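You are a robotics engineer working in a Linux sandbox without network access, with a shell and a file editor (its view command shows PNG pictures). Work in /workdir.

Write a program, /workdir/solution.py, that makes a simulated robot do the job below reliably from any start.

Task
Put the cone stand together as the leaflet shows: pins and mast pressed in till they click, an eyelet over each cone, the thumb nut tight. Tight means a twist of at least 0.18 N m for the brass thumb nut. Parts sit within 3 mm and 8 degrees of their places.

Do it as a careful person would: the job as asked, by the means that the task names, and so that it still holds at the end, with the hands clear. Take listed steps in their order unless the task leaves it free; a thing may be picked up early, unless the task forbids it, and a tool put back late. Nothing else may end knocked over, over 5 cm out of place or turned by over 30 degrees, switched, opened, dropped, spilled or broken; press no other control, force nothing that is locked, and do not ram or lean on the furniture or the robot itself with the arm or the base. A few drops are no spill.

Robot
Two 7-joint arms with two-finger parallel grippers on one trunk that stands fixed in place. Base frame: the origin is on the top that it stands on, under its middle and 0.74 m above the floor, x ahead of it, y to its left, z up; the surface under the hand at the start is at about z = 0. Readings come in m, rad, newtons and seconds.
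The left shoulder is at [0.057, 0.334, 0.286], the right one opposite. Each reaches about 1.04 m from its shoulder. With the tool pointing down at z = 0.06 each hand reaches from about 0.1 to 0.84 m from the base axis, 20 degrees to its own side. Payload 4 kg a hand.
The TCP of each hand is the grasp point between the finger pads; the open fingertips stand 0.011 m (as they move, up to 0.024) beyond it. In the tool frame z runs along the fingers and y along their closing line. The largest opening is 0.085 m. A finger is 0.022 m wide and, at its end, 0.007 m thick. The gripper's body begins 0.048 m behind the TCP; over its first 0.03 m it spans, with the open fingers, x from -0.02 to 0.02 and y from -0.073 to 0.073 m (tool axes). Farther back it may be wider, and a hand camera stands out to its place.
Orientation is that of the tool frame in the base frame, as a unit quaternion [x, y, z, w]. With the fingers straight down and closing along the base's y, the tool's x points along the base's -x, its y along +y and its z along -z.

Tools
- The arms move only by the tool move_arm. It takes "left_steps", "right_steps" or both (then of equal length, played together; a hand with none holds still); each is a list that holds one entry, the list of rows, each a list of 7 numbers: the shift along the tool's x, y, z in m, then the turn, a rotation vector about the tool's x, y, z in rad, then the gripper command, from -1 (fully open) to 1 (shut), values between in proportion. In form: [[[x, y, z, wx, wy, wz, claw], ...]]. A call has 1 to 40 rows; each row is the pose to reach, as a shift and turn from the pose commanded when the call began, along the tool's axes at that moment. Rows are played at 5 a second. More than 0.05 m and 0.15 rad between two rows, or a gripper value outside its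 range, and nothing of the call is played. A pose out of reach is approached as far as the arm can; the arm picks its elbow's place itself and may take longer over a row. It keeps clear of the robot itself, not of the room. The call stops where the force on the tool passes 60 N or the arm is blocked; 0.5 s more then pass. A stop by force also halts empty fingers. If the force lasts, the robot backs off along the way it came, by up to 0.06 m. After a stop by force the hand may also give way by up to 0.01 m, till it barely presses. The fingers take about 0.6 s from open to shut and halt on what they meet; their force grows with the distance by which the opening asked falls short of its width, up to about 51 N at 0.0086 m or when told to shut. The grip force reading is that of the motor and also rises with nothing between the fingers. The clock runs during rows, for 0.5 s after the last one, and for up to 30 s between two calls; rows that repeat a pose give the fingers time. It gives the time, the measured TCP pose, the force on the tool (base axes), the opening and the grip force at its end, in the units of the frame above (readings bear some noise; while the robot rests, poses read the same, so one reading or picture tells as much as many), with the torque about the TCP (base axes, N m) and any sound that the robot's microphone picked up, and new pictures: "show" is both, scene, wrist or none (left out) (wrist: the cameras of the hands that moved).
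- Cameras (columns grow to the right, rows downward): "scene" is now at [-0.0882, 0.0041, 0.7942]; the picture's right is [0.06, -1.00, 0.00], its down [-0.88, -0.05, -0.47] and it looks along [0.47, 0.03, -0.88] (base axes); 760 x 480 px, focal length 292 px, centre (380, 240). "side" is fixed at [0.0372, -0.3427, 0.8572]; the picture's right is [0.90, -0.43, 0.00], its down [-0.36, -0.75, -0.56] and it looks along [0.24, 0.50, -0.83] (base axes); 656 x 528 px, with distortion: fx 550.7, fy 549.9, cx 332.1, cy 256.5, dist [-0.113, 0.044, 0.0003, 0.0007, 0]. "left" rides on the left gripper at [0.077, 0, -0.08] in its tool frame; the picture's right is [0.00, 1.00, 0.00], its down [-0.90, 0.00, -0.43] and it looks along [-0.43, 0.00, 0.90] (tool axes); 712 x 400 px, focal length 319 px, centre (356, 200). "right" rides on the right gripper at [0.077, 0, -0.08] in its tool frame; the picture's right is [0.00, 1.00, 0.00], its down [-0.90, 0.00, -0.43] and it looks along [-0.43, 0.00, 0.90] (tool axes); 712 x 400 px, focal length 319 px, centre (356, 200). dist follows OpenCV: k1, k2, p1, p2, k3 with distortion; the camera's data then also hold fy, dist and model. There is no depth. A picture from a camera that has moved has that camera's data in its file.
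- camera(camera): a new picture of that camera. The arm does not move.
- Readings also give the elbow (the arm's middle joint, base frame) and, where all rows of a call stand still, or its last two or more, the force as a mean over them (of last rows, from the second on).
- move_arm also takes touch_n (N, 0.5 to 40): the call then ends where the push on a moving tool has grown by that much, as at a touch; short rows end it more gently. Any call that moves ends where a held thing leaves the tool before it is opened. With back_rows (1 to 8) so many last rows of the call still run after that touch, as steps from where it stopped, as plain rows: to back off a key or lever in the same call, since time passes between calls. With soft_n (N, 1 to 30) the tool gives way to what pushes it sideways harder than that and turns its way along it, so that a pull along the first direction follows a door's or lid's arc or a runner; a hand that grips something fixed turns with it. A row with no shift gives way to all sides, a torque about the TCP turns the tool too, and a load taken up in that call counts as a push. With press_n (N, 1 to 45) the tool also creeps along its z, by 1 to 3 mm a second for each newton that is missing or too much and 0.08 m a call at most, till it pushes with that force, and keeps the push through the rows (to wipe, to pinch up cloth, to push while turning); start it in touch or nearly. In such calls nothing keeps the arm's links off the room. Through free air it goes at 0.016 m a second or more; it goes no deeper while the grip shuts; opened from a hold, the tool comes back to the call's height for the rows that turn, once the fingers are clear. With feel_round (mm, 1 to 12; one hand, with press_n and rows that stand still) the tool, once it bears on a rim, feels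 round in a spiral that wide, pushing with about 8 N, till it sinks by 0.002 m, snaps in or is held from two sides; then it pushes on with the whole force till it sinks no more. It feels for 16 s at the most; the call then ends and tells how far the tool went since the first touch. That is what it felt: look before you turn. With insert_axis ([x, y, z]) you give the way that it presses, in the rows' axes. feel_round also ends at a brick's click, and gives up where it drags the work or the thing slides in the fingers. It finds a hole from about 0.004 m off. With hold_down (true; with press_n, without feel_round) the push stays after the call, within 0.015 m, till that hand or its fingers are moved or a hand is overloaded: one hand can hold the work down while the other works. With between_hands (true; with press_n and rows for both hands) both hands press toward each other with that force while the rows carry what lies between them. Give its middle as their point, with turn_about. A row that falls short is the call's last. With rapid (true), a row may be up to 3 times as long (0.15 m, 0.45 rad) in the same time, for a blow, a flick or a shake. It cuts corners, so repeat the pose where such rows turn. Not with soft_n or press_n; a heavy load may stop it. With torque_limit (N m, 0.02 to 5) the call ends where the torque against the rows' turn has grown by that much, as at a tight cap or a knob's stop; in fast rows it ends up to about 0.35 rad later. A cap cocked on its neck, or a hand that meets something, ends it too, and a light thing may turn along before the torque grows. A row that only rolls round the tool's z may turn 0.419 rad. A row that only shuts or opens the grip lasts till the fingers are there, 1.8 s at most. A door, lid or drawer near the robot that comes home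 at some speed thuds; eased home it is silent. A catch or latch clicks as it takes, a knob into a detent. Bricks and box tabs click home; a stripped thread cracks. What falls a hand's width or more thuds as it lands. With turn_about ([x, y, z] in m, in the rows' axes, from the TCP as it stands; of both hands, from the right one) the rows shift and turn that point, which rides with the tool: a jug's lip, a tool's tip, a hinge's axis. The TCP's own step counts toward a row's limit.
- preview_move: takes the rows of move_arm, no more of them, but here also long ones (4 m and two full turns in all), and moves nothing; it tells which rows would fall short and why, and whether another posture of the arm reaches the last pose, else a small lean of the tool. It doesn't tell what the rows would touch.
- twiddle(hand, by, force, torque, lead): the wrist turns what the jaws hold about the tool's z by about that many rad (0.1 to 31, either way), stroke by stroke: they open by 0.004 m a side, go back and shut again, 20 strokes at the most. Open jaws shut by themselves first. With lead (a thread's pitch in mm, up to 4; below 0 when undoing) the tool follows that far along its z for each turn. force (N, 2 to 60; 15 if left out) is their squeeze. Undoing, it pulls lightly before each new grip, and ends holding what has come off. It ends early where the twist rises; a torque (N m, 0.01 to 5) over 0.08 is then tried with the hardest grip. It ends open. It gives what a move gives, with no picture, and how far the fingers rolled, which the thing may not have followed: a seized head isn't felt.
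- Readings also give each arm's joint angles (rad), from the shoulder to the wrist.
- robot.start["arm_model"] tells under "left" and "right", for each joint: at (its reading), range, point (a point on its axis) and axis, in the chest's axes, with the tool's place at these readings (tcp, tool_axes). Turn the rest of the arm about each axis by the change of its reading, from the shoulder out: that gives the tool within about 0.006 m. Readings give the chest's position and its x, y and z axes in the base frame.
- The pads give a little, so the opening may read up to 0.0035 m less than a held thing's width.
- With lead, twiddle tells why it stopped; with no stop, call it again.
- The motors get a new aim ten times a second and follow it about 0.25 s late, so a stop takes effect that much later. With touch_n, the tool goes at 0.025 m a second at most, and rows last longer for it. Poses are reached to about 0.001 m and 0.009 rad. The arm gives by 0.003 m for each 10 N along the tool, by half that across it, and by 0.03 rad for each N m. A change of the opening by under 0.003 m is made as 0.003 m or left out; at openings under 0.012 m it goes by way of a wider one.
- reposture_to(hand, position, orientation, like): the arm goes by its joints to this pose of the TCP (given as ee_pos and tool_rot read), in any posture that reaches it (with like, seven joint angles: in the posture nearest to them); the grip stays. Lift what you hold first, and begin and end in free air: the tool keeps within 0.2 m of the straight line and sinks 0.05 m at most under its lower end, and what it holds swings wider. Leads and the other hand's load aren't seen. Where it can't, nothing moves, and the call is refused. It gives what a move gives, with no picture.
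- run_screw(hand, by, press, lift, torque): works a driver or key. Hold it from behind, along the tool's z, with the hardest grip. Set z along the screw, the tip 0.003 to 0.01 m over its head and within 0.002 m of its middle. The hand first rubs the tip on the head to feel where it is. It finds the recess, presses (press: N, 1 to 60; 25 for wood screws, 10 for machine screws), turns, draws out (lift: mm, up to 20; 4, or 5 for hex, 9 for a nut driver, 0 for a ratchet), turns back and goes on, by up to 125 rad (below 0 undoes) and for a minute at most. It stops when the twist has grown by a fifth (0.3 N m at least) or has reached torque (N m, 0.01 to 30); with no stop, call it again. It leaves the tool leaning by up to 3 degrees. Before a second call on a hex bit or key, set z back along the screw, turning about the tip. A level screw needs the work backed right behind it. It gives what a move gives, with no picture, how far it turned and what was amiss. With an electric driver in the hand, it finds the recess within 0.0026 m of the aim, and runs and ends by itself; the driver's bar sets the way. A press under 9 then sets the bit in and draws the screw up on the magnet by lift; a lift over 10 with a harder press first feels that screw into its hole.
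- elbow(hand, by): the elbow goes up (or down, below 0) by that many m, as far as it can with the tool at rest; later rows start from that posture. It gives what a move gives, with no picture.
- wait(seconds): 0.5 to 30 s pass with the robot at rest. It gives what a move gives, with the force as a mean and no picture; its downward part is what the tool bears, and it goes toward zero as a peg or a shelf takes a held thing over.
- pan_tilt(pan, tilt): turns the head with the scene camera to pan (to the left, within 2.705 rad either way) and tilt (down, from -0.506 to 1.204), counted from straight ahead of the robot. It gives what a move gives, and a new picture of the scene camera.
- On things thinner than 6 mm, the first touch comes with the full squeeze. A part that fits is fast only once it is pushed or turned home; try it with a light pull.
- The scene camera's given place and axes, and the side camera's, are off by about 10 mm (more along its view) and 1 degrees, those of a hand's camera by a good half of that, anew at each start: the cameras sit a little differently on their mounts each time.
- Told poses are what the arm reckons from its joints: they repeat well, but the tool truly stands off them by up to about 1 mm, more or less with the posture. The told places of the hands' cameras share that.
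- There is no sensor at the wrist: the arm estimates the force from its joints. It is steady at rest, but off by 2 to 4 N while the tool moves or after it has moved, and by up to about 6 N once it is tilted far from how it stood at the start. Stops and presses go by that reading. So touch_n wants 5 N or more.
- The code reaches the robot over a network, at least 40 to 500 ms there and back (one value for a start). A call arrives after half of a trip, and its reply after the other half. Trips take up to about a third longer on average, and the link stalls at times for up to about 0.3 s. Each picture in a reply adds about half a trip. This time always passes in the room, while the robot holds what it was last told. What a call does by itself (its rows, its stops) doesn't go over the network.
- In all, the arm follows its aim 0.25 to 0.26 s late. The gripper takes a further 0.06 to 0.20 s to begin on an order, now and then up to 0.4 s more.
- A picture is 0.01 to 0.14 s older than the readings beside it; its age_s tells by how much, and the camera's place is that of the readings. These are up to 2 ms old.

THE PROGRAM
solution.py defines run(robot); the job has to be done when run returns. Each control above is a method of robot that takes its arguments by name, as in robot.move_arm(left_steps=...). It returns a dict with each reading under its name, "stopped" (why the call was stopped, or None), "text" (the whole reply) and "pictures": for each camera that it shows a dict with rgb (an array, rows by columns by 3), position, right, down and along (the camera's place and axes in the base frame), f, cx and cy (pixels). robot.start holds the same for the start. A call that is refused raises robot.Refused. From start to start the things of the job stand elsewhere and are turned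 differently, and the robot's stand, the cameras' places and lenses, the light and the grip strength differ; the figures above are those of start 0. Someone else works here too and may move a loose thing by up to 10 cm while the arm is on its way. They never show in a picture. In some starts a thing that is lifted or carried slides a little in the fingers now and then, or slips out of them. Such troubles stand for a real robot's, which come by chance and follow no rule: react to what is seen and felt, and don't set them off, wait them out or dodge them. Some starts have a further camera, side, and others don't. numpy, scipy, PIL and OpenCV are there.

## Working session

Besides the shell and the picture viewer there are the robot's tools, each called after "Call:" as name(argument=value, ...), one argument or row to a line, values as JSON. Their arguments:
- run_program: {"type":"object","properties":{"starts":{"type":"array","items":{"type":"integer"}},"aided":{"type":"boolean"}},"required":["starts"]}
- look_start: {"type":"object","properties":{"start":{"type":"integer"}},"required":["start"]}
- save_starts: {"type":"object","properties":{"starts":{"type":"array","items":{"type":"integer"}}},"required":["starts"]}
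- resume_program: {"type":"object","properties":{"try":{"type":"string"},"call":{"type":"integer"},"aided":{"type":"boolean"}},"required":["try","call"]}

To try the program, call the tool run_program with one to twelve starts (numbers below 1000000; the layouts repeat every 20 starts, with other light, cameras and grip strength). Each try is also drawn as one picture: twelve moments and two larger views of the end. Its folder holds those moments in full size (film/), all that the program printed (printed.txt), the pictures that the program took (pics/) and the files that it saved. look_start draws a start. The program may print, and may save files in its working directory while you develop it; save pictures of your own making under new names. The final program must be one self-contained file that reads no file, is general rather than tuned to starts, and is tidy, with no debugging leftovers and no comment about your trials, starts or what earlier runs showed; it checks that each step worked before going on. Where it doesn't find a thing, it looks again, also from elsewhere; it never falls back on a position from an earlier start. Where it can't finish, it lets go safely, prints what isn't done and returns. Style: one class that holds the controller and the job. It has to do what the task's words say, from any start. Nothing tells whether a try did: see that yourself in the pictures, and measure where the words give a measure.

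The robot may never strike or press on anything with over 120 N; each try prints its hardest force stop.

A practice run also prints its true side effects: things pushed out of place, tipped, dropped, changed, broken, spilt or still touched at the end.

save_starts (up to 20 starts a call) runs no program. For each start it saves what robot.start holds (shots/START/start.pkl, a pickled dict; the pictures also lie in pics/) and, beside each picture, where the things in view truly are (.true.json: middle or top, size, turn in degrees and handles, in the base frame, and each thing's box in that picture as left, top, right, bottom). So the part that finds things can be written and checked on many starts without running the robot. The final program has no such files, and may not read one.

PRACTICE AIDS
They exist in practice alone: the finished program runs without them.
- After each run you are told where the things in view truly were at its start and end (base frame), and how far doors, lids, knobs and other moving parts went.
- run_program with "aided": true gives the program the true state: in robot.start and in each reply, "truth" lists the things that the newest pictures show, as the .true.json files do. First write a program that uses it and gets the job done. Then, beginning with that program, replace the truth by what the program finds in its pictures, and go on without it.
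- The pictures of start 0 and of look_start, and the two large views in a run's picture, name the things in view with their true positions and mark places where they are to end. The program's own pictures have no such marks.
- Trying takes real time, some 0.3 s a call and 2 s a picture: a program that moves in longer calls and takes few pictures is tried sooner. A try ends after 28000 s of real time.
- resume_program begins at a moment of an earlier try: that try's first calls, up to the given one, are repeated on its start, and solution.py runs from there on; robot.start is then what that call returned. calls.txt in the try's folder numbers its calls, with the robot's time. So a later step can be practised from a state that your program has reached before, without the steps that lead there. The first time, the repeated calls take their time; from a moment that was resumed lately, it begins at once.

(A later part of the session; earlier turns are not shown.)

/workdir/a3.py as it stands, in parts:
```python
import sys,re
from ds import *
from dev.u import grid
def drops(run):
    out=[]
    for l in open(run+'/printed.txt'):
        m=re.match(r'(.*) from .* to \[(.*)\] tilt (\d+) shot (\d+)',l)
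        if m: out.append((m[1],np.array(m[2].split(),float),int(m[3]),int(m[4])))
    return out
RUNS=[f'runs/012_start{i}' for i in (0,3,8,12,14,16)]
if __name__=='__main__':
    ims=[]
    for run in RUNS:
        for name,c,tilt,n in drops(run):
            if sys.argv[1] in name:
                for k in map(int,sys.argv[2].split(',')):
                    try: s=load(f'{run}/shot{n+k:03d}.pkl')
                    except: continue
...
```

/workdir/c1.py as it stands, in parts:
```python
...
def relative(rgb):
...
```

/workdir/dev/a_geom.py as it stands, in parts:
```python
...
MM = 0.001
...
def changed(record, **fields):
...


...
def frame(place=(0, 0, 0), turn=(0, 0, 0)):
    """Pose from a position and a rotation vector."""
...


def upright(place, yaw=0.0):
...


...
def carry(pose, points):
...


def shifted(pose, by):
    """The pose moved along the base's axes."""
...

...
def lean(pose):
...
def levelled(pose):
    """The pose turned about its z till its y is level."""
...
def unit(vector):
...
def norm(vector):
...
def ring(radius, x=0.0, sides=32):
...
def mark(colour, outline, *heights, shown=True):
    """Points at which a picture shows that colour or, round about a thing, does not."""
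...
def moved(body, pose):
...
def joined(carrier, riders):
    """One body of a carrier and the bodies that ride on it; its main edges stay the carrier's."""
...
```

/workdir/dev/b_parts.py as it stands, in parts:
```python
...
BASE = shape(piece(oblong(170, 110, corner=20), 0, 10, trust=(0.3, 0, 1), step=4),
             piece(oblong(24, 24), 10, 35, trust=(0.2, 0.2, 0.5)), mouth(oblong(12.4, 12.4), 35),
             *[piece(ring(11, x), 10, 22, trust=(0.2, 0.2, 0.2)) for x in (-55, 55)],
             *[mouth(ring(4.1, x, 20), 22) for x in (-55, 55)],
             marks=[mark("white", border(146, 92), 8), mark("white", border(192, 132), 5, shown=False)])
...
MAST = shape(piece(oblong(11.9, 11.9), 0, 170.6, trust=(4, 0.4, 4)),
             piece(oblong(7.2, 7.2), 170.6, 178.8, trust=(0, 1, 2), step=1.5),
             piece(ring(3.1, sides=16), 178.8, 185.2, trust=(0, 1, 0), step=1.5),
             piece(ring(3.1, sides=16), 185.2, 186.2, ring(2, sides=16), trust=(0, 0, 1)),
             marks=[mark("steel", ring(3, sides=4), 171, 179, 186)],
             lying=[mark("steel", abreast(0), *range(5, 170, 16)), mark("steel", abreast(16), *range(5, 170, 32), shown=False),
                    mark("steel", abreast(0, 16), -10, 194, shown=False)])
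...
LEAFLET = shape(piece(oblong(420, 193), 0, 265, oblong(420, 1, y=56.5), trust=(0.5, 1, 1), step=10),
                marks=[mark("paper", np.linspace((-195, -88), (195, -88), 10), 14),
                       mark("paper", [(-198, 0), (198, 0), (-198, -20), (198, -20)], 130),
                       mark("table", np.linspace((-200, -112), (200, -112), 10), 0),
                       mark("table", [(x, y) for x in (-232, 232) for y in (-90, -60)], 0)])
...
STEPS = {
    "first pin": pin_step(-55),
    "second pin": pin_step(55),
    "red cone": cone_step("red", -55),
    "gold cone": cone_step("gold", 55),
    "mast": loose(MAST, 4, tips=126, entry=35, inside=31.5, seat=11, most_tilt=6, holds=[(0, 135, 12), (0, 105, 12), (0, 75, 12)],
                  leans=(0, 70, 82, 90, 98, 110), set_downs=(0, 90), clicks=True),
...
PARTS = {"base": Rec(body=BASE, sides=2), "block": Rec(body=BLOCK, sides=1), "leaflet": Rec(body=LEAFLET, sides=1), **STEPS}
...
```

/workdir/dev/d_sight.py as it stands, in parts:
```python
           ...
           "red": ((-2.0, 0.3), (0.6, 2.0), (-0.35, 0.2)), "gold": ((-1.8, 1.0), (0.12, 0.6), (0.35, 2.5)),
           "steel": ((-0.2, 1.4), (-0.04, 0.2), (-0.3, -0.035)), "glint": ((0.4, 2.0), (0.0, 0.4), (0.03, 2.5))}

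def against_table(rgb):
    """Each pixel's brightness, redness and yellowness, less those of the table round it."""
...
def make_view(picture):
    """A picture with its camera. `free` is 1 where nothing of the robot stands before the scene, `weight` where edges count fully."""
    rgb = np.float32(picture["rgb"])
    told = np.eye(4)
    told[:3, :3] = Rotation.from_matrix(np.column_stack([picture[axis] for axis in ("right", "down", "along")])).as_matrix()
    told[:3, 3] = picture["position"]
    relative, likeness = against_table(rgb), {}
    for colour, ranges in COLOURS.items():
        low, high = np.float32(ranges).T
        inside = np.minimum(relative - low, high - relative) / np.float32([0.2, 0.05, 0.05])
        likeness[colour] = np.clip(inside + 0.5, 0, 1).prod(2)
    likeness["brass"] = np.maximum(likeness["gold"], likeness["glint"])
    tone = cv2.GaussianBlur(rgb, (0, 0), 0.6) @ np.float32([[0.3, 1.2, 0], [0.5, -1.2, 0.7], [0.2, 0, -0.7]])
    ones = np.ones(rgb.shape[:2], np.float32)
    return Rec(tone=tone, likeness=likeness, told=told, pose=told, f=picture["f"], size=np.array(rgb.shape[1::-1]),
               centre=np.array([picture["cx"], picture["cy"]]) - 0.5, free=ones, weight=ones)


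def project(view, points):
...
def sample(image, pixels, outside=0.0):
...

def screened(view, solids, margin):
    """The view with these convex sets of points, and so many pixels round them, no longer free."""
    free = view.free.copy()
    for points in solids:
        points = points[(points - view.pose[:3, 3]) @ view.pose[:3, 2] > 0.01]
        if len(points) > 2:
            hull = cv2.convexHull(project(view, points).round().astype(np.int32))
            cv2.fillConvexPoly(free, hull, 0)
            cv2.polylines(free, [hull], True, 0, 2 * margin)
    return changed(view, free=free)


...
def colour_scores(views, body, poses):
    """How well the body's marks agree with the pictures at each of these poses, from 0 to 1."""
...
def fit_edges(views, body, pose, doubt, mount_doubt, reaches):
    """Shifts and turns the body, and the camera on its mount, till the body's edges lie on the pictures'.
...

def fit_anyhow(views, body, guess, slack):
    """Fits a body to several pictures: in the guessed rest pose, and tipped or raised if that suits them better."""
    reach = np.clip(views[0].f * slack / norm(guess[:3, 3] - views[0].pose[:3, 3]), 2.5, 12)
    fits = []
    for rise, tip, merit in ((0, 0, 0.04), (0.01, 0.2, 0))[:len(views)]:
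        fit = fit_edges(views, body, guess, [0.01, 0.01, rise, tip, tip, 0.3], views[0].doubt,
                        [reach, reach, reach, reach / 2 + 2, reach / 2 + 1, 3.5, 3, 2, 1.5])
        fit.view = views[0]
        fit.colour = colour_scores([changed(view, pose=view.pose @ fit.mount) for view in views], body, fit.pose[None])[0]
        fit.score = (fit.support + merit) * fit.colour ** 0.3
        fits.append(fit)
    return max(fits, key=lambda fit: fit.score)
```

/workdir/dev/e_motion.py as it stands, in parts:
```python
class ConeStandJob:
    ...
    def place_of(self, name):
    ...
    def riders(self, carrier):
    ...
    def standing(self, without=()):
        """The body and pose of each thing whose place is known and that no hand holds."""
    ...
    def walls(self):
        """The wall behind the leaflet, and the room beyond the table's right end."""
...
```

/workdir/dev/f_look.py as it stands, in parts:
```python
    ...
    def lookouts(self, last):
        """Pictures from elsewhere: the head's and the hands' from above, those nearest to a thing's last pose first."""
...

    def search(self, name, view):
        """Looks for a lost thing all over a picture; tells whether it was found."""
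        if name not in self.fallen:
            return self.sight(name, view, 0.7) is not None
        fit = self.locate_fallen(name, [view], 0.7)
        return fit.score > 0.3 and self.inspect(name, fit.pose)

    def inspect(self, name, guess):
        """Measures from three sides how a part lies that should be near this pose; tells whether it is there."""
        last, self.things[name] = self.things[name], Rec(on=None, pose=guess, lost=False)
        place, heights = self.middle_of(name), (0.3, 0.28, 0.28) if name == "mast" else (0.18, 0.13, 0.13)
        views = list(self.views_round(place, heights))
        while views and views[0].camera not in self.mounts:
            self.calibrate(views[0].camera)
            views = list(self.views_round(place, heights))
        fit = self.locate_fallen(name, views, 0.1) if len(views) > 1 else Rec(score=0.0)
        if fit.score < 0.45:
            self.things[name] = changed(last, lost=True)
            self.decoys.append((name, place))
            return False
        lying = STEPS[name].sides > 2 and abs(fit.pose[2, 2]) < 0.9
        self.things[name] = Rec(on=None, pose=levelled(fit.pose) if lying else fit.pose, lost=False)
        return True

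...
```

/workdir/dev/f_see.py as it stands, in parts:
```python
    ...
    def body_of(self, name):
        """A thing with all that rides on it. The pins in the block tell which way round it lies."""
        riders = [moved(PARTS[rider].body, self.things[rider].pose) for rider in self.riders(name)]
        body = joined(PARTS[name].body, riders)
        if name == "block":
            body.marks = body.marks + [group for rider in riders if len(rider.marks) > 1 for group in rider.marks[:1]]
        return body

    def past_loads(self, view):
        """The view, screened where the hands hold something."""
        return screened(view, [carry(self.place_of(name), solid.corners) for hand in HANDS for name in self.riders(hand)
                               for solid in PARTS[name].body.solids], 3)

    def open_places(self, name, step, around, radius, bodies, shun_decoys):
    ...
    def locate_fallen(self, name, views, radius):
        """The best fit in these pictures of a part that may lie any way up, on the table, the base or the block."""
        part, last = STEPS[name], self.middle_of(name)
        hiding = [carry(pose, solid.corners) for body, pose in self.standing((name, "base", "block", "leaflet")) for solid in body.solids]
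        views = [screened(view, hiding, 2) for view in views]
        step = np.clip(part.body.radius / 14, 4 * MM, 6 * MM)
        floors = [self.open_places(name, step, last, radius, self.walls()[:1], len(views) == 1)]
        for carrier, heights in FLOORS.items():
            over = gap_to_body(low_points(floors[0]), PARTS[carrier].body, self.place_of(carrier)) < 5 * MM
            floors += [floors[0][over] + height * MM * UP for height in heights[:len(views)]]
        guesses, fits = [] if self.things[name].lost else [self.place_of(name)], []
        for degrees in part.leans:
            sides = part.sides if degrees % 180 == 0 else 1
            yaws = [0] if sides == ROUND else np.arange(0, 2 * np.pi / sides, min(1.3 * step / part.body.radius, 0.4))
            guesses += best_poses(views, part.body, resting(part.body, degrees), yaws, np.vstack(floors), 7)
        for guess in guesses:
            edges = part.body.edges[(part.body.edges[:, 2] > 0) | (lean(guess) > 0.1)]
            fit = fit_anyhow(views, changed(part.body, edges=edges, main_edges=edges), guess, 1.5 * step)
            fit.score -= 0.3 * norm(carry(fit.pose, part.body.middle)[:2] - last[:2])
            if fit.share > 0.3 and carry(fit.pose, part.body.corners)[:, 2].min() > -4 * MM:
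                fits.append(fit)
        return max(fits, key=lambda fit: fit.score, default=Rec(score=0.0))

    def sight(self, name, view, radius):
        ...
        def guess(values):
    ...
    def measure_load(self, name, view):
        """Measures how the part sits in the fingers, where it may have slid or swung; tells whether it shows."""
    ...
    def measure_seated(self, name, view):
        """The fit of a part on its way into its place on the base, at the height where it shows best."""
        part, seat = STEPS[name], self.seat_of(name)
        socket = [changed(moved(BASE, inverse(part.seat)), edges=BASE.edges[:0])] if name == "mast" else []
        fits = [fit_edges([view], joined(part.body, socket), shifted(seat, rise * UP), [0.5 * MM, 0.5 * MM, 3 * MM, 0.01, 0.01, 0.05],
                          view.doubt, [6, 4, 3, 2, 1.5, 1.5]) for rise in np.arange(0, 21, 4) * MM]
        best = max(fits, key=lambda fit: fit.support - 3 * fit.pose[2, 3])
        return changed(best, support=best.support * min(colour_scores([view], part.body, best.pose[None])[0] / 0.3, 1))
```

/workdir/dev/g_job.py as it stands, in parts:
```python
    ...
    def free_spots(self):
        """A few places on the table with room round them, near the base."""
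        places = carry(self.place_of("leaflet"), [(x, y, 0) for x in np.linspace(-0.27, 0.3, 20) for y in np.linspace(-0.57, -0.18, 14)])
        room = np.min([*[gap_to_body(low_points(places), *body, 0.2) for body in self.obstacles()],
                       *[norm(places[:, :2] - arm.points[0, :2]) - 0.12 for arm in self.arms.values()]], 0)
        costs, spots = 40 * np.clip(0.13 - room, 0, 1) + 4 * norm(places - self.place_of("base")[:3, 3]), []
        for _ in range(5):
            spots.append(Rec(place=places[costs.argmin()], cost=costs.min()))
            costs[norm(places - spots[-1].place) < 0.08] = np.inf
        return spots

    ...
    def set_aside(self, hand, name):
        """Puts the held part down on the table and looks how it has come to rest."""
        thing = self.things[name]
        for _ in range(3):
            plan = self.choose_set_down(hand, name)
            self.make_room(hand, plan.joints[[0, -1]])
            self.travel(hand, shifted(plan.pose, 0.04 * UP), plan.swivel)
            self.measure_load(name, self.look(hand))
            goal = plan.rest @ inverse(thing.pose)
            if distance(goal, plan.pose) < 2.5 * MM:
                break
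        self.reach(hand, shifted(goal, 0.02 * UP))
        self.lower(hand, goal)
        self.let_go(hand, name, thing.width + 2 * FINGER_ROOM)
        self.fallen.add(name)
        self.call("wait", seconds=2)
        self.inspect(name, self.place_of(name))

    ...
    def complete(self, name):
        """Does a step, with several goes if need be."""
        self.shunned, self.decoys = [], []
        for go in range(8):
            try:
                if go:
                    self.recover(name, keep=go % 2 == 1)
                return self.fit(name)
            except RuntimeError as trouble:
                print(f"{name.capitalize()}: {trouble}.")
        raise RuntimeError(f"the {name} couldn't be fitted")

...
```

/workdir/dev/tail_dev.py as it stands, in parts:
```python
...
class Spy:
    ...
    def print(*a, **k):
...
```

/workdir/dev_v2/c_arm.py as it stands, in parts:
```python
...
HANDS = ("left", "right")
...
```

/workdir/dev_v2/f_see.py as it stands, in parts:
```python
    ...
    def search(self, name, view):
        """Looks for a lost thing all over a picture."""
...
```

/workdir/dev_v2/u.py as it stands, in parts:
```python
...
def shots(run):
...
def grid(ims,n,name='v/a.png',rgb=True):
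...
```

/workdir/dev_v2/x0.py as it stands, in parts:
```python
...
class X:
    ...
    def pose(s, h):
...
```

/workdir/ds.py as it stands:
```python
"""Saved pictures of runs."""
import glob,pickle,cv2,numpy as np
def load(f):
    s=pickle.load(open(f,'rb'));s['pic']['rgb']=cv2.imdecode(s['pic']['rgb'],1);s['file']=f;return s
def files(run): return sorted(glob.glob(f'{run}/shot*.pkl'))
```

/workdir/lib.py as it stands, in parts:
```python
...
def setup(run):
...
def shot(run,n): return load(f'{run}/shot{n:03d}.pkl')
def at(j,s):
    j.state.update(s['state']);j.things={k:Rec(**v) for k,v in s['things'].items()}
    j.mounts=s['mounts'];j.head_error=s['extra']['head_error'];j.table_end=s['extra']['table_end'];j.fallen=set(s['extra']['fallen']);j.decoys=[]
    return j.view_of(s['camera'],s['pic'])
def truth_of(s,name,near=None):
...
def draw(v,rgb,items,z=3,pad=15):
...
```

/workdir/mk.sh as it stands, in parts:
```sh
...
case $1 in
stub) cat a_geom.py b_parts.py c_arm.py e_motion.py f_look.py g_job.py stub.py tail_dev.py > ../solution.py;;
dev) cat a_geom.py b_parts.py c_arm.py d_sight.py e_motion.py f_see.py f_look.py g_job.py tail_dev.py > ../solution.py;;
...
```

```bash
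cd /workdir && cat > m2.py <<'EOF'
exec(open('lib.py').read())
from a3 import drops,RUNS
import matplotlib;matplotlib.use('Agg')
EOF
python3 -c "import matplotlib" ; cat > m2.py <<'EOF'
exec(open('lib.py').read())
from a3 import drops,RUNS
def tone(v,s,pts):
    px=project(v,pts);ok=(sample(v.free,px)>.99);r=against_table(np.float32(s['pic']['rgb']));return sample(r,px[ok]) if ok.sum()>2 else None
def show(tag,t):
    if t is None: return
    g=t[:,1]-.6*t[:,2]
    print(tag,'bright',np.percentile(t[:,0],[10,50,90]),'red',np.percentile(t[:,1],[10,50,90]),'yel',np.percentile(t[:,2],[10,50,90]),'grey',np.percentile(g,[10,50,90]))
for run in RUNS:
    j=setup(run)
    for name,c,tilt,n in drops(run):
        if name!='mast': continue
        for k in (0,1,2,3):
            try: s=shot(run,n+k)
            except: continue
            if s['camera']=='scene': continue
            v=at(j,s);t=truth_of(s,'mast')
            if not t: continue
            j.things['mast']=Rec(on=None,pose=upright(t['centre'])@frame((0,0,-.093)),lost=True)
            f=j.locate_fallen('mast',[v],.03)
            if f.score<.2: print(run,n+k,'low',f.score);continue
            show(f"{run[-7:]} {n+k} tilt {t['tilt']} sc {f.score:.2f} sup {f.support:.2f} col {f.colour:.2f}",tone(v,s,carry(f.pose,[(0,0,z) for z in np.linspace(.01,.16,40)])))
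run='runs/014_start5';j=setup(run)
for n in (35,36,37):
    s=shot(run,n);v=at(j,s);a=np.array([np.cos(np.radians(-57)),np.sin(np.radians(-57)),.25])
    show('mast',tone(v,s,np.array([.36,-.342,.03])+np.linspace(-.08,.06,40)[:,None]*unit(a)))
    show('base',tone(v,s,carry(j.place_of('base'),BASE.marks[0].points)))
    show('table',tone(v,s,carry(j.place_of('base'),BASE.marks[1].points)))
EOF
python3 m2.py
```

```text
Traceback (most recent call last):
  File "<string>", line 1, in <module>
    import matplotlib
ModuleNotFoundError: No module named 'matplotlib'
Traceback (most recent call last):
  File "/workdir/m2.py", line 17, in <module>
    v=at(j,s);t=truth_of(s,'mast')
  File "<string>", line 14, in at
KeyError: 'fallen'
```

```bash
cd /workdir && sed -i "s/set(s\['extra'\]\['fallen'\])/set(s['extra'].get('fallen',()))/" lib.py && python3 m2.py
```

```text
_start0 37 tilt 90 sc 0.52 sup 0.55 col 0.68 bright [0.46 0.61 0.62] red [0.06 0.06 0.08] yel [-0.08 -0.06 -0.06] grey [0.09 0.1  0.13]
_start0 38 tilt 90 sc 0.49 sup 0.51 col 0.72 bright [0.07 0.16 0.5 ] red [0.08 0.09 0.1 ] yel [-0.09 -0.08 -0.05] grey [0.13 0.14 0.14]
_start0 39 tilt 90 sc 0.78 sup 0.77 col 0.89 bright [0.59 0.62 0.67] red [0.06 0.06 0.07] yel [-0.06 -0.06 -0.06] grey [0.09 0.1  0.11]
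_start3 43 tilt 90 sc 0.67 sup 0.65 col 0.87 bright [0.58 0.63 0.65] red [-0.    0.    0.01] yel [-0.18 -0.17 -0.15] grey [0.1  0.1  0.11]
_start3 44 tilt 90 sc 0.57 sup 0.55 col 0.89 bright [0.08 0.23 0.34] red [0.08 0.09 0.1 ] yel [-0.09 -0.08 -0.07] grey [0.13 0.13 0.14]
_start3 45 tilt 90 sc 0.89 sup 0.90 col 0.85 bright [0.43 0.56 0.62] red [0.06 0.08 0.09] yel [-0.11 -0.1  -0.1 ] grey [0.13 0.14 0.14]
_start8 40 tilt 0 sc 0.24 sup 0.21 col 1.00 bright [-0.1   0.11  0.14] red [-0.01 -0.    0.01] yel [-0.01 -0.    0.01] grey [-0.01  0.    0.02]
_start8 41 tilt 0 sc 0.27 sup 0.40 col 0.20 bright [-0.18 -0.07 -0.04] red [-0.02 -0.    0.01] yel [-0.02 -0.    0.01] grey [-0.02  0.    0.02]
_start8 42 tilt 0 sc 0.21 sup 0.18 col 0.89 bright [-0.14  0.04  0.18] red [-0.01  0.01  0.06] yel [-0.06 -0.03 -0.  ] grey [-0.01  0.03  0.1 ]
start12 37 tilt 90 sc 0.64 sup 0.61 col 0.98 bright [0.7  0.74 0.76] red [0.05 0.05 0.06] yel [-0.16 -0.15 -0.12] grey [0.14 0.14 0.15]
start12 38 tilt 90 sc 0.90 sup 0.86 col 1.00 bright [0.24 0.38 0.51] red [0.08 0.09 0.09] yel [-0.1  -0.09 -0.09] grey [0.14 0.14 0.15]
start12 39 tilt 90 sc 0.69 sup 0.65 col 0.98 bright [0.12 0.26 0.31] red [0.09 0.09 0.09] yel [-0.09 -0.08 -0.08] grey [0.14 0.14 0.15]
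start14 35 tilt 0 sc 0.22 sup 0.32 col 0.21 bright [-0.06  0.1   0.45] red [-0.    0.07  0.07] yel [-0.08 -0.06 -0.  ] grey [0.   0.11 0.12]
runs/012_start14 36 low 0.168449877538683
runs/012_start14 37 low 0.15737114270821953
start16 41 tilt 0 sc 0.22 sup 0.36 col 0.14 bright [-0.14  0.08  0.12] red [-0.    0.    0.02] yel [-0.02 -0.    0.01] grey [-0.01  0.    0.02]
start16 42 tilt 0 sc 0.27 sup 0.37 col 0.28 bright [-0.06  0.11  0.38] red [-0.01  0.04  0.08] yel [-0.07 -0.05  0.  ] grey [-0.01  0.07  0.12]
start16 43 tilt 0 sc 0.25 sup 0.27 col 0.51 bright [0.04 0.06 0.33] red [-0.02 -0.01  0.09] yel [-0.04 -0.    0.01] grey [-0.02 -0.01  0.12]
mast bright [-0.46 -0.08  0.25] red [-0.    0.08  0.14] yel [-0.08 -0.04  0.  ] grey [0.01 0.12 0.14]
base bright [-0.23  0.22  0.48] red [0.08 0.09 0.24] yel [-0.08 -0.07  0.33] grey [0.04 0.13 0.2 ]
table bright [-0.09 -0.03  0.03] red [-0.01  0.    0.01] yel [-0.01 -0.01  0.01] grey [-0.01  0.01  0.02]
mast bright [-0.19  0.01  0.28] red [-0.01  0.08  0.1 ] yel [-0.08 -0.04  0.  ] grey [-0.01  0.12  0.13]
base bright [-0.18  0.38  0.41] red [0.08 0.08 0.1 ] yel [-0.08 -0.07 -0.02] grey [0.1  0.13 0.14]
table bright [-0.1  -0.04  0.04] red [-0.01 -0.    0.06] yel [-0.01 -0.    0.01] grey [-0.02 -0.    0.02]
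mast bright [-0.42 -0.    0.25] red [-0.    0.09  0.55] yel [-0.08 -0.04  0.  ] grey [-0.    0.13  0.6 ]
base bright [0.1  0.35 0.39] red [0.08 0.09 0.15] yel [-0.08 -0.07 -0.03] grey [0.12 0.13 0.15]
table bright [-0.06 -0.04  0.07] red [-0.01  0.    0.05] yel [-0.03  0.    0.01] grey [-0.01 -0.    0.07]
```

```bash
cd /workdir && cat > ef.py <<'EOF'
"""evaluate locate_fallen on saved inspect triples and on first looks.  usage: ef.py name-part [runs glob] [single]"""
exec(open('lib.py').read())
import re
def cases(pattern):
    for run in sorted(glob.glob(pattern)):
        L=open(run+'/log.txt').read().splitlines();shots=[];
        for l in L:
            m=re.search(r' shot (\d+) ',l)
            if m: shots.append(int(m[1]))
            m=re.match(r'## locate_fallen (.*) views (\d) score (\S+)',l)
            if m: yield run,m[1],shots[-int(m[2]):],float(m[3])
if __name__=='__main__':
    want=sys.argv[1];pat=sys.argv[2] if len(sys.argv)>2 else 'runs/01[34]_*';single='single' in sys.argv;js={};count={}
    for run,name,ns,old in cases(pat):
        if want not in name or (len(ns)==1)!=single: continue
        count[run]=count.get(run,0)+1
        if count[run]>(8 if single else 6): continue
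        j=js.setdefault(run,setup(run));ss=[shot(run,n) for n in ns];vs=[at(j,s) for s in ss];t0=time.time()
        f=j.locate_fallen(name,vs,.7 if single else .1);dt=time.time()-t0
        c=carry(f.pose,STEPS[name].body.middle) if f.score else np.zeros(3)
        ts=[t for t in (truth_of(s,name,c) for s in ss) if t]
        out=f"{run[5:]} {name} {ns} {ss[0]['camera']} old {old:.2f} new {f.score:.2f}"
        if f.score: out+=f" sup {f.support:.2f} col {f.colour:.2f} lean {np.degrees(lean(f.pose)):.0f} roll {np.degrees(np.arcsin(f.pose[2,1])):.0f}"
        if ts: out+=f" true {ts[-1]['tilt']} err {((c-ts[-1]['centre'])*1e3).round(1)}"
        print(out,f'{dt:.1f}s',flush=True)
EOF
python3 - <<'EOF'
def sub(path, old, new):
    s=open(path).read(); assert s.count(old)==1,(path,old,s.count(old)); open(path,'w').write(s.replace(old,new))
sub('/workdir/dev/d_sight.py','"steel": ((-0.2, 1.4), (-0.04, 0.2), (-0.3, -0.035))','"steel": ((-0.7, 1.4), (-0.04, 0.2), (-0.3, 0.02))')
sub('/workdir/dev/d_sight.py','''    likeness["brass"] = np.maximum(likeness["gold"], likeness["glint"])
''','''    likeness["brass"] = np.maximum(likeness["gold"], likeness["glint"])
    likeness["steel"] *= np.clip(relative @ np.float32([0, 25, -15]) - 1.1, 0, 1)
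''')
sub('/workdir/dev/d_sight.py','return Rec(tone=tone, likeness=likeness, told=told,','return Rec(tone=tone, brightness=relative[..., 0], likeness=likeness, told=told,')
sub('/workdir/dev/d_sight.py','''def screened(view, solids, margin):
    """The view with these convex sets of points, and so many pixels round them, no longer free."""
    free = view.free.copy()
    for points in solids:
        points = points[(points - view.pose[:3, 3]) @ view.pose[:3, 2] > 0.01]
        if len(points) > 2:
            hull = cv2.convexHull(project(view, points).round().astype(np.int32))
            cv2.fillConvexPoly(free, hull, 0)
            cv2.polylines(free, [hull], True, 0, 2 * margin)
    return changed(view, free=free)
''','''def covered(view, solids, margin):
    """Which pixels these convex sets of points cover, with so many pixels round them."""
    mask = np.zeros(view.free.shape, np.uint8)
    for points in solids:
        points = points[(points - view.pose[:3, 3]) @ view.pose[:3, 2] > 0.01]
        if len(points) > 2:
            hull = cv2.convexHull(project(view, points).round().astype(np.int32))
            cv2.fillConvexPoly(mask, hull, 1)
            cv2.polylines(mask, [hull], True, 1, 2 * margin)
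    return mask > 0


def screened(view, solids, margin):
    return changed(view, free=view.free * ~covered(view, solids, margin))


def body_solids(body, pose):
    return [carry(pose, solid.corners) for solid in body.solids]


def steel_apart(view, base, leaflet):
    """The view, in which the white base and the leaflet at these poses no longer pass for steel."""
    steel, on_base = view.likeness["steel"].copy(), covered(view, body_solids(BASE, base), 1)
    if on_base.any():
        shade = view.brightness[on_base]
        steel[on_base] *= np.clip(np.abs(shade - np.median(shade)) / 0.12 - 0.7, 0, 1)
    steel[covered(view, body_solids(LEAFLET, leaflet), 3)] *= 0.2
    return changed(view, likeness={**view.likeness, "steel": steel})
''')
sub('/workdir/dev/b_parts.py','''             marks=[mark("steel", ring(3, sides=4), 171, 179, 186)],
''','''             marks=[mark("steel", ring(3, sides=4), 130, 150, 171, 179, 186), mark("steel", ring(22, sides=12), 180, shown=False)],
''')
sub('/workdir/dev/f_see.py','''        riders = [moved(PARTS[rider].body, self.things[rider].pose) for rider in self.riders(name)]
        body = joined(PARTS[name].body, riders)
        if name == "block":
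            body.marks = body.marks + [group for rider in riders if len(rider.marks) > 1 for group in rider.marks[:1]]
''','''        riders = {rider: moved(PARTS[rider].body, self.things[rider].pose) for rider in self.riders(name)}
        body = joined(PARTS[name].body, riders.values())
        if name == "block":
            body.marks = body.marks + [riders[rider].marks[0] for rider in riders if rider != "mast"]
''')
sub('/workdir/dev/f_see.py','''        return screened(view, [carry(self.place_of(name), solid.corners) for hand in HANDS for name in self.riders(hand)
                               for solid in PARTS[name].body.solids], 3)
''','''        return screened(view, [solid for hand in HANDS for name in self.riders(hand)
                               for solid in body_solids(PARTS[name].body, self.place_of(name))], 3)
''')
sub('/workdir/dev/f_see.py','''        hiding = [carry(pose, solid.corners) for body, pose in self.standing((name, "base", "block", "leaflet")) for solid in body.solids]
        views = [screened(view, hiding, 2) for view in views]
''','''        hiding = [solid for thing in self.standing((name, "base", "block", "leaflet")) for solid in body_solids(*thing)]
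        views = [steel_apart(screened(view, hiding, 2), self.place_of("base"), self.place_of("leaflet")) for view in views]
''')
sub('/workdir/dev/f_see.py','radius, self.walls()[:1], len(views) == 1)]','radius, self.walls(), len(views) == 1)]')
sub('/workdir/dev/f_see.py','''        guesses, fits = [] if self.things[name].lost else [self.place_of(name)], []
''','''        guesses = [] if self.things[name].lost else [self.place_of(name)]
''')
sub('/workdir/dev/f_see.py','''        for guess in guesses:
            edges = part.body.edges[(part.body.edges[:, 2] > 0) | (lean(guess) > 0.1)]
            fit = fit_anyhow(views, changed(part.body, edges=edges, main_edges=edges), guess, 1.5 * step)
            fit.score -= 0.3 * norm(carry(fit.pose, part.body.middle)[:2] - last[:2])
            if fit.share > 0.3 and carry(fit.pose, part.body.corners)[:, 2].min() > -4 * MM:
                fits.append(fit)
        return max(fits, key=lambda fit: fit.score, default=Rec(score=0.0))
''','''        fits = sorted((fit_anyhow(views, part.body, guess, 1.5 * step, last) for guess in guesses), key=lambda fit: -fit.score)
        if len(views) > 1:
            fits = [polished(views, part.body, fit, last) for fit in fits[:3]]
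        return max(fits, key=lambda fit: fit.score, default=Rec(score=0.0))
''')
sub('/workdir/dev/f_see.py','''        return changed(best, support=best.support * min(colour_scores([view], part.body, best.pose[None])[0] / 0.3, 1))
''','''        colour = colour_scores([view], changed(part.body, marks=part.body.marks[:1]), best.pose[None])[0]
        return changed(best, support=best.support * min(colour / 0.4, 1))
''')
s=open('/workdir/dev/d_sight.py').read()
s=s[:s.index('def fit_anyhow')]+'''def fit_anyhow(views, body, guess, slack, expected):
    """Fits a fallen body to pictures: in the guessed rest pose, and tipped or raised if that suits several of them better."""
    edges = body.edges[(body.edges[:, 2] > 0) | (lean(guess) > 0.1)]
    body, fits = changed(body, edges=edges, main_edges=edges), []
    reach = np.clip(views[0].f * slack / norm(guess[:3, 3] - views[0].pose[:3, 3]), 2.5, 12)
    for rise, tip in ((0, 0), (0.01, 0.2))[:len(views)]:
        fit = fit_edges(views, body, guess, [0.01, 0.01, rise, tip, tip, 0.3], views[0].doubt,
                        [reach, reach, reach, reach / 2 + 2, reach / 2 + 1, 3.5, 3, 2, 1.5])
        fit.colour = colour_scores([changed(view, pose=view.pose @ fit.mount) for view in views], body, fit.pose[None])[0]
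        lowest = carry(fit.pose, body.corners)[:, 2].min()
        fit.score = (fit.support + 0.04 * (abs(lowest) < 0.01 * MM)) * fit.colour ** 0.3 * (fit.share > 0.3 and lowest > -4 * MM)
        fit.score -= 0.3 * norm((carry(fit.pose, body.middle) - expected)[:2])
        fits.append(fit)
    return max(fits, key=lambda fit: fit.score)


def polished(views, body, fit, expected):
    """A doubtful fit, bettered where starting from a little beside it, and rolled, does so."""
    chance = np.random.default_rng(0)
    for _ in range(25):
        if fit.score > 0.7:
            break
        jolt = frame(body.middle + chance.normal(0, 2.5 * MM, 3), chance.normal(0, [3 * MM / body.radius] * 2 + [0.5]))
        fit = max(fit, fit_anyhow(views, body, fit.pose @ jolt @ frame(-body.middle), 4 * MM, expected), key=lambda fit: fit.score)
    return fit
'''
open('/workdir/dev/d_sight.py','w').write(s)
EOF
./mk.sh dev && python3 ef.py mast && python3 ef.py mast 'runs/01[34]_*' single
```

```text
1788 ../solution.py
013_start0 mast [48, 49, 50] right old 0.74 new 0.64 sup 0.81 col 0.40 lean 0 roll 0 true 0 err [-0.  -1.   0.1] 2.8s
013_start5 mast [55, 56, 57] right old 0.61 new 0.61 sup 0.74 col 0.45 lean 0 roll 0 true 0 err [-1.  -0.8  0.1] 2.9s
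014_start5 mast [35, 36, 37] right old 0.30 new 0.49 sup 0.57 col 0.58 lean 76 roll 13 true 76 err [ 1.3 -3.3 -2.1] 8.4s
014_start5 mast [39, 40, 41] right old 0.16 new 0.55 sup 0.68 col 0.51 lean 76 roll -11 true 76 err [-0.5 -0.7 -2. ] 8.2s
014_start5 mast [44, 45, 46] right old 0.14 new 0.56 sup 0.68 col 0.60 lean 75 roll -14 true 76 err [ 1.   1.1 -2.4] 8.2s
014_start5 mast [49, 50, 51] right old 0.37 new 0.43 sup 0.57 col 0.38 lean 89 roll 1 true 76 err [ 277.2 -192.1  -21.8] 6.9s
014_start5 mast [53, 54, 55] right old 0.17 new 0.59 sup 0.71 col 0.54 lean 75 roll -9 true 76 err [-0.1 -0.9 -2.8] 8.8s
014_start5 mast [57, 58, 59] right old 0.16 new 0.53 sup 0.74 col 0.39 lean 76 roll 59 true 76 err [-1.  -1.3 -2.5] 8.4s
014_start5 mast [33] right old 0.27 new 0.40 sup 0.50 col 0.54 lean 70 roll 0 true 76 err [ 3.7  4.4 17.4] 2.2s
014_start5 mast [34] right old 0.37 new 0.36 sup 0.43 col 0.49 lean 70 roll 0 true 76 err [12.  -2.9  7.4] 1.9s
014_start5 mast [38] scene old 0.47 new 0.49 sup 0.63 col 0.40 lean 70 roll 0 true 76 err [-26.9 -12.1   7.4] 4.7s
014_start5 mast [42] right old 0.23 new 0.36 sup 0.43 col 0.61 lean 90 roll 0 true 76 err [  3.    0.5 -14. ] 2.2s
014_start5 mast [43] scene old 0.38 new 0.53 sup 0.69 col 0.40 lean 90 roll 0 true 76 err [-12.4 -18.  -24. ] 4.8s
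014_start5 mast [47] right old 0.28 new 0.58 sup 0.66 col 0.57 lean 90 roll 0 true 76 err [ 13.4   7.7 -24. ] 2.5s
014_start5 mast [48] scene old 0.47 new 0.45 sup 0.57 col 0.51 lean 110 roll 0 true 76 err [155.5 151.    4.4] 4.2s
014_start5 mast [52] right old 0.48 new 0.41 sup 0.46 col 0.59 lean 90 roll 0 true 76 err [ 17.8  -4.9 -24. ] 1.8s
```

```bash
cd /workdir && cat > m1.py <<'EOF'
exec(open('lib.py').read())
run='runs/014_start5';j=setup(run);ss=[shot(run,n) for n in (35,36,37)];vs=[at(j,s) for s in ss]
f=j.locate_fallen('mast',vs,.1)
hid=[solid for thing in j.standing(('mast',"base","block","leaflet")) for solid in body_solids(*thing)]
vs=[steel_apart(screened(v,hid,2),j.place_of('base'),j.place_of('leaflet')) for v in vs]
L=levelled(f.pose);L=shifted(L,np.array([.36,-.342,.03])-carry(L,MAST.middle));best=None
for roll in np.arange(0,90,10):
    g=fit_anyhow(vs,MAST,L@upright((0,0,0),np.radians(roll)),.002,L[:3,3]);print(roll,round(g.support,2),round(g.colour,2),carry(g.pose,MAST.middle)*1e3,np.degrees(lean(g.pose)).round(),np.degrees(np.arctan2(g.pose[2,1],-g.pose[2,0])).round())
    if best is None or g.support>best.support: best=g
ims=[draw(v,s['pic']['rgb'],[(MAST,best.pose)],3) for v,s in zip(vs,ss)]
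ims+=[cv2.resize(cv2.cvtColor((v.likeness['steel']*255).astype(np.uint8),cv2.COLOR_GRAY2RGB),None,fx=.8,fy=.8) for v in vs]
grid(ims,3)
EOF
python3 m1.py
```

```text
0 0.63 0.49 [ 359.27 -342.15   27.41] 76.0 -20.0
10 0.63 0.49 [ 359.25 -342.15   27.46] 76.0 -20.0
20 0.59 0.36 [ 359.09 -342.14   27.71] 76.0 59.0
30 0.62 0.23 [ 359.09 -342.18   27.66] 76.0 64.0
40 0.62 0.17 [ 359.17 -342.11   27.56] 76.0 66.0
50 0.51 0.35 [ 358.68 -341.62   30.  ] 76.0 50.0
60 0.58 0.34 [ 359. -342.   30.] 76.0 60.0
70 0.63 0.12 [ 359.33 -342.12   27.02] 76.0 69.0
80 0.63 0.12 [ 359.3  -342.13   27.18] 76.0 69.0
```

View /workdir/v/a.png

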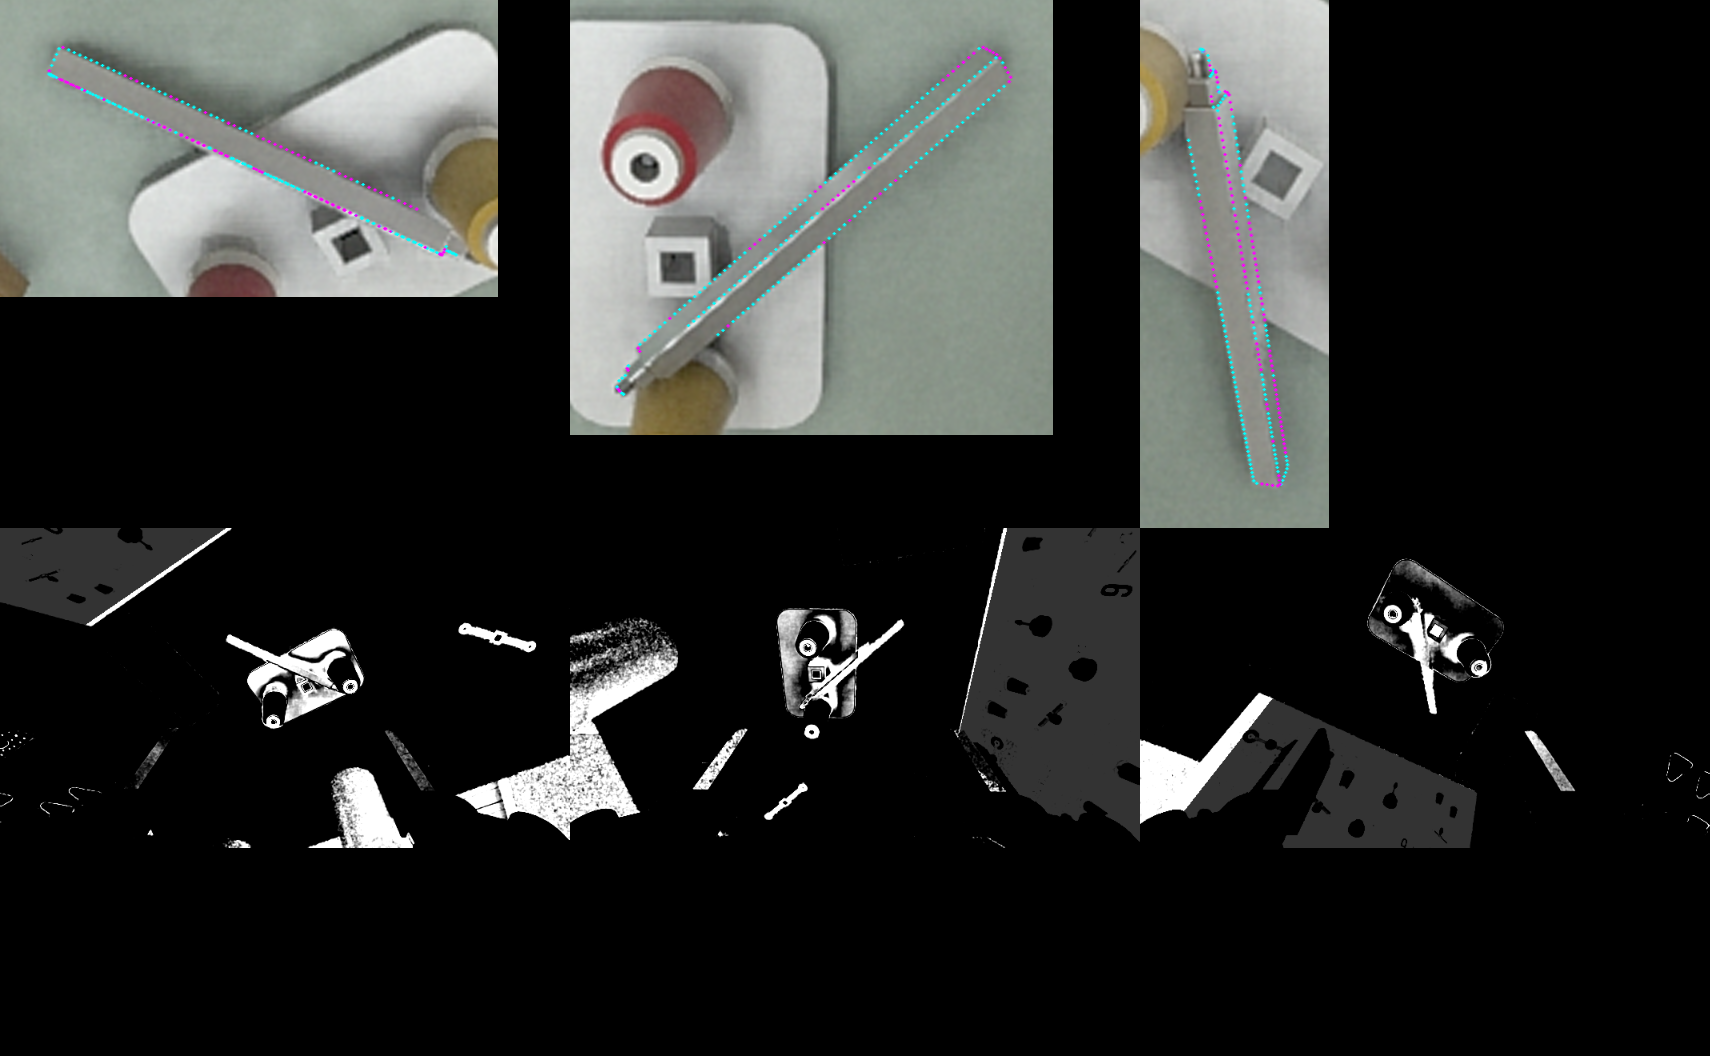

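```bash
cd /workdir && cat > ed.py <<'EOF'
def sub(path, old, new):
    path='/workdir/dev/'+path;s=open(path).read(); assert s.count(old)==1,(path,old,s.count(old)); open(path,'w').write(s.replace(old,new))
EOF
python3 - <<'EOF'
from ed import sub
sub('d_sight.py','body_solids(LEAFLET, leaflet), 3)]','body_solids(LEAFLET, leaflet), 15)]')
sub('d_sight.py','''        fit.colour = colour_scores([changed(view, pose=view.pose @ fit.mount) for view in views], body, fit.pose[None])[0]
        lowest''','''        fit.level = levelled(fit.pose) if body.lying and abs(fit.pose[2, 2]) < 0.9 else fit.pose
        fit.colour = colour_scores([changed(view, pose=view.pose @ fit.mount) for view in views], body, fit.level[None])[0]
        lowest''')
sub('f_look.py','''        for _ in range(3):
            if any(self.search(name, view) for view in self.lookouts(last)):''','''        for least in (0.45, 0.4, 0.33):
            if any(self.search(name, view, least) for view in self.lookouts(last)):''')
sub('f_look.py','def search(self, name, view):','def search(self, name, view, least):')
sub('f_look.py','return fit.score > 0.3 and self.inspect(name, fit.pose)','return fit.score > least - 0.15 and self.inspect(name, fit.pose, least)')
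sub('f_look.py','def inspect(self, name, guess):','def inspect(self, name, guess, least=0.45):')
sub('f_look.py','if fit.score < 0.45:','if fit.score < least:')
sub('f_look.py','''        lying = STEPS[name].sides > 2 and abs(fit.pose[2, 2]) < 0.9
        self.things[name] = Rec(on=None, pose=levelled(fit.pose) if lying else fit.pose, lost=False)
''','''        self.things[name] = Rec(on=None, pose=fit.level, lost=False)
''')
sub('g_job.py','''        costs, spots = 40 * np.clip(0.13 - room, 0, 1) + 4 * norm(places - self.place_of("base")[:3, 3]), []
''','''        costs = 40 * np.clip(0.13 - room, 0, 1) + 30 * np.clip(0.2 - places[:, 0], 0, 1) + 4 * norm(places - self.place_of("base")[:3, 3])
        spots = []
''')
sub('g_job.py','for go in range(8):','for go in range(14):')
sub('b_parts.py','(0, 105, 12), (0, 75, 12)],','(0, 105, 12), (0, 75, 12), (0, 45, 12)],')
EOF
./mk.sh dev; cat c2.py; python3 ef.py mast
```

```text
1789 ../solution.py
# overlay of the held part as measured: run shot...
exec(open('b1.py').read().split("if __name__")[0])
ims=[]
for a in sys.argv[1:]:
    run,ns=a.split(':');run='runs/'+run;j=setup(run)
    for n in ns.split(','):
        s=load(f'{run}/shot{int(n):03d}.pkl');v=at2(j,s);name=j.riders(s['camera'])[0]
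        j.things[name].width=STEPS[name].width;j.sight("base",v,.1);j.measure_load(name,v);w=played_down(v,j.standing()).weight
        p=project(v,j.place_of(name)[:3,3]).astype(int)
        for items in ([(STEPS[name].body,j.place_of(name))],):
            z=5;im=cv2.resize((255*(s["pic"]["rgb"]/255.)**.7*np.dstack([0*w+1,.93+.07*w,0*w+1])).astype(np.uint8),None,fx=z,fy=z,interpolation=cv2.INTER_CUBIC)
            for body,pose in items:
                m=match_edges(v,body,pose,1.5)
                for q,o,st in zip((project(v,carry(pose,m.points))+.5)*z-.5,m.offset,m.strength): cv2.circle(im,(int(q[0]*16),int(q[1]*16)),24,(0,255,255) if abs(o)<.7 and st>.3 else (255,0,255),-1,cv2.LINE_AA,4)
            ims.append(im[max(p[1]-35,0)*z:(p[1]+75)*z,(p[0]-40)*z:(p[0]+40)*z])
grid(ims,4)
013_start0 mast [48, 49, 50] right old 0.74 new 0.64 sup 0.81 col 0.40 lean 0 roll 0 true 0 err [-0.  -1.   0.1] 3.2s
013_start5 mast [55, 56, 57] right old 0.61 new 0.61 sup 0.74 col 0.45 lean 0 roll 0 true 0 err [-1.  -0.8  0.1] 3.2s
014_start5 mast [35, 36, 37] right old 0.30 new 0.49 sup 0.57 col 0.59 lean 78 roll 10 true 76 err [-0.1 -3.  -1.6] 9.3s
014_start5 mast [39, 40, 41] right old 0.16 new 0.57 sup 0.69 col 0.58 lean 76 roll -12 true 76 err [-0.5 -0.7 -2.1] 9.1s
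014_start5 mast [44, 45, 46] right old 0.14 new 0.58 sup 0.68 col 0.62 lean 76 roll -14 true 76 err [-0.4  0.3 -2.1] 9.3s
014_start5 mast [49, 50, 51] right old 0.37 new 0.30 sup 0.58 col 0.14 lean 88 roll 1 true 76 err [ 277.3 -191.8  -23.4] 7.5s
014_start5 mast [53, 54, 55] right old 0.17 new 0.61 sup 0.71 col 0.59 lean 75 roll -9 true 76 err [-0.1 -0.9 -2.8] 9.2s
014_start5 mast [57, 58, 59] right old 0.16 new 0.57 sup 0.75 col 0.49 lean 76 roll 65 true 76 err [-1.2 -1.2 -2. ] 8.1s
```

```bash
cd /workdir && cat > c3.py <<'EOF'
"""held part: model before (left) and after (right) measure_load.  usage: c3.py 014_start1:48,52"""
exec(open('lib.py').read())
ims=[]
for a in sys.argv[1:]:
    run,ns=a.split(':');run='runs/'+run;j=setup(run)
    for n in ns.split(','):
        s=shot(run,int(n));v=at(j,s);name=j.riders(s['camera'])[0];before=j.place_of(name)
        ok=j.measure_load(name,v);after=j.place_of(name);t=truth_of(s,name,after[:3,3])
        for p in (before,after):
            print(run,n,name,ok,'lean',np.degrees(lean(p)).round(),t and t['tilt'],t and (carry(p,STEPS[name].body.middle)-t['centre'])*1e3)
            ims.append(draw(v,s['pic']['rgb'],[(STEPS[name].body,p)],4 if name in ('thumb nut',) else 3,25))
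grid(ims,4)
EOF
python3 c3.py 014_start1:48,58 014_start4:58,66
```

```text
runs/014_start1 48 thumb nut True lean 180.0 180 [ 0.02  0.75 -0.45]
runs/014_start1 48 thumb nut True lean 165.0 180 [-0.03  0.79 10.02]
runs/014_start1 58 thumb nut True lean 0.0 1 [ 0.8   0.94 -1.7 ]
runs/014_start1 58 thumb nut True lean 0.0 1 [0.05 0.24 0.41]
runs/014_start4 58 thumb nut True lean 90.0 90 [ 0.01 -0.49  1.77]
runs/014_start4 58 thumb nut True lean 103.0 90 [ 8.81 -0.28  1.12]
runs/014_start4 66 thumb nut True lean 90.0 90 [0.39 0.41 0.  ]
runs/014_start4 66 thumb nut True lean 90.0 90 [0.06 0.22 0.52]
```

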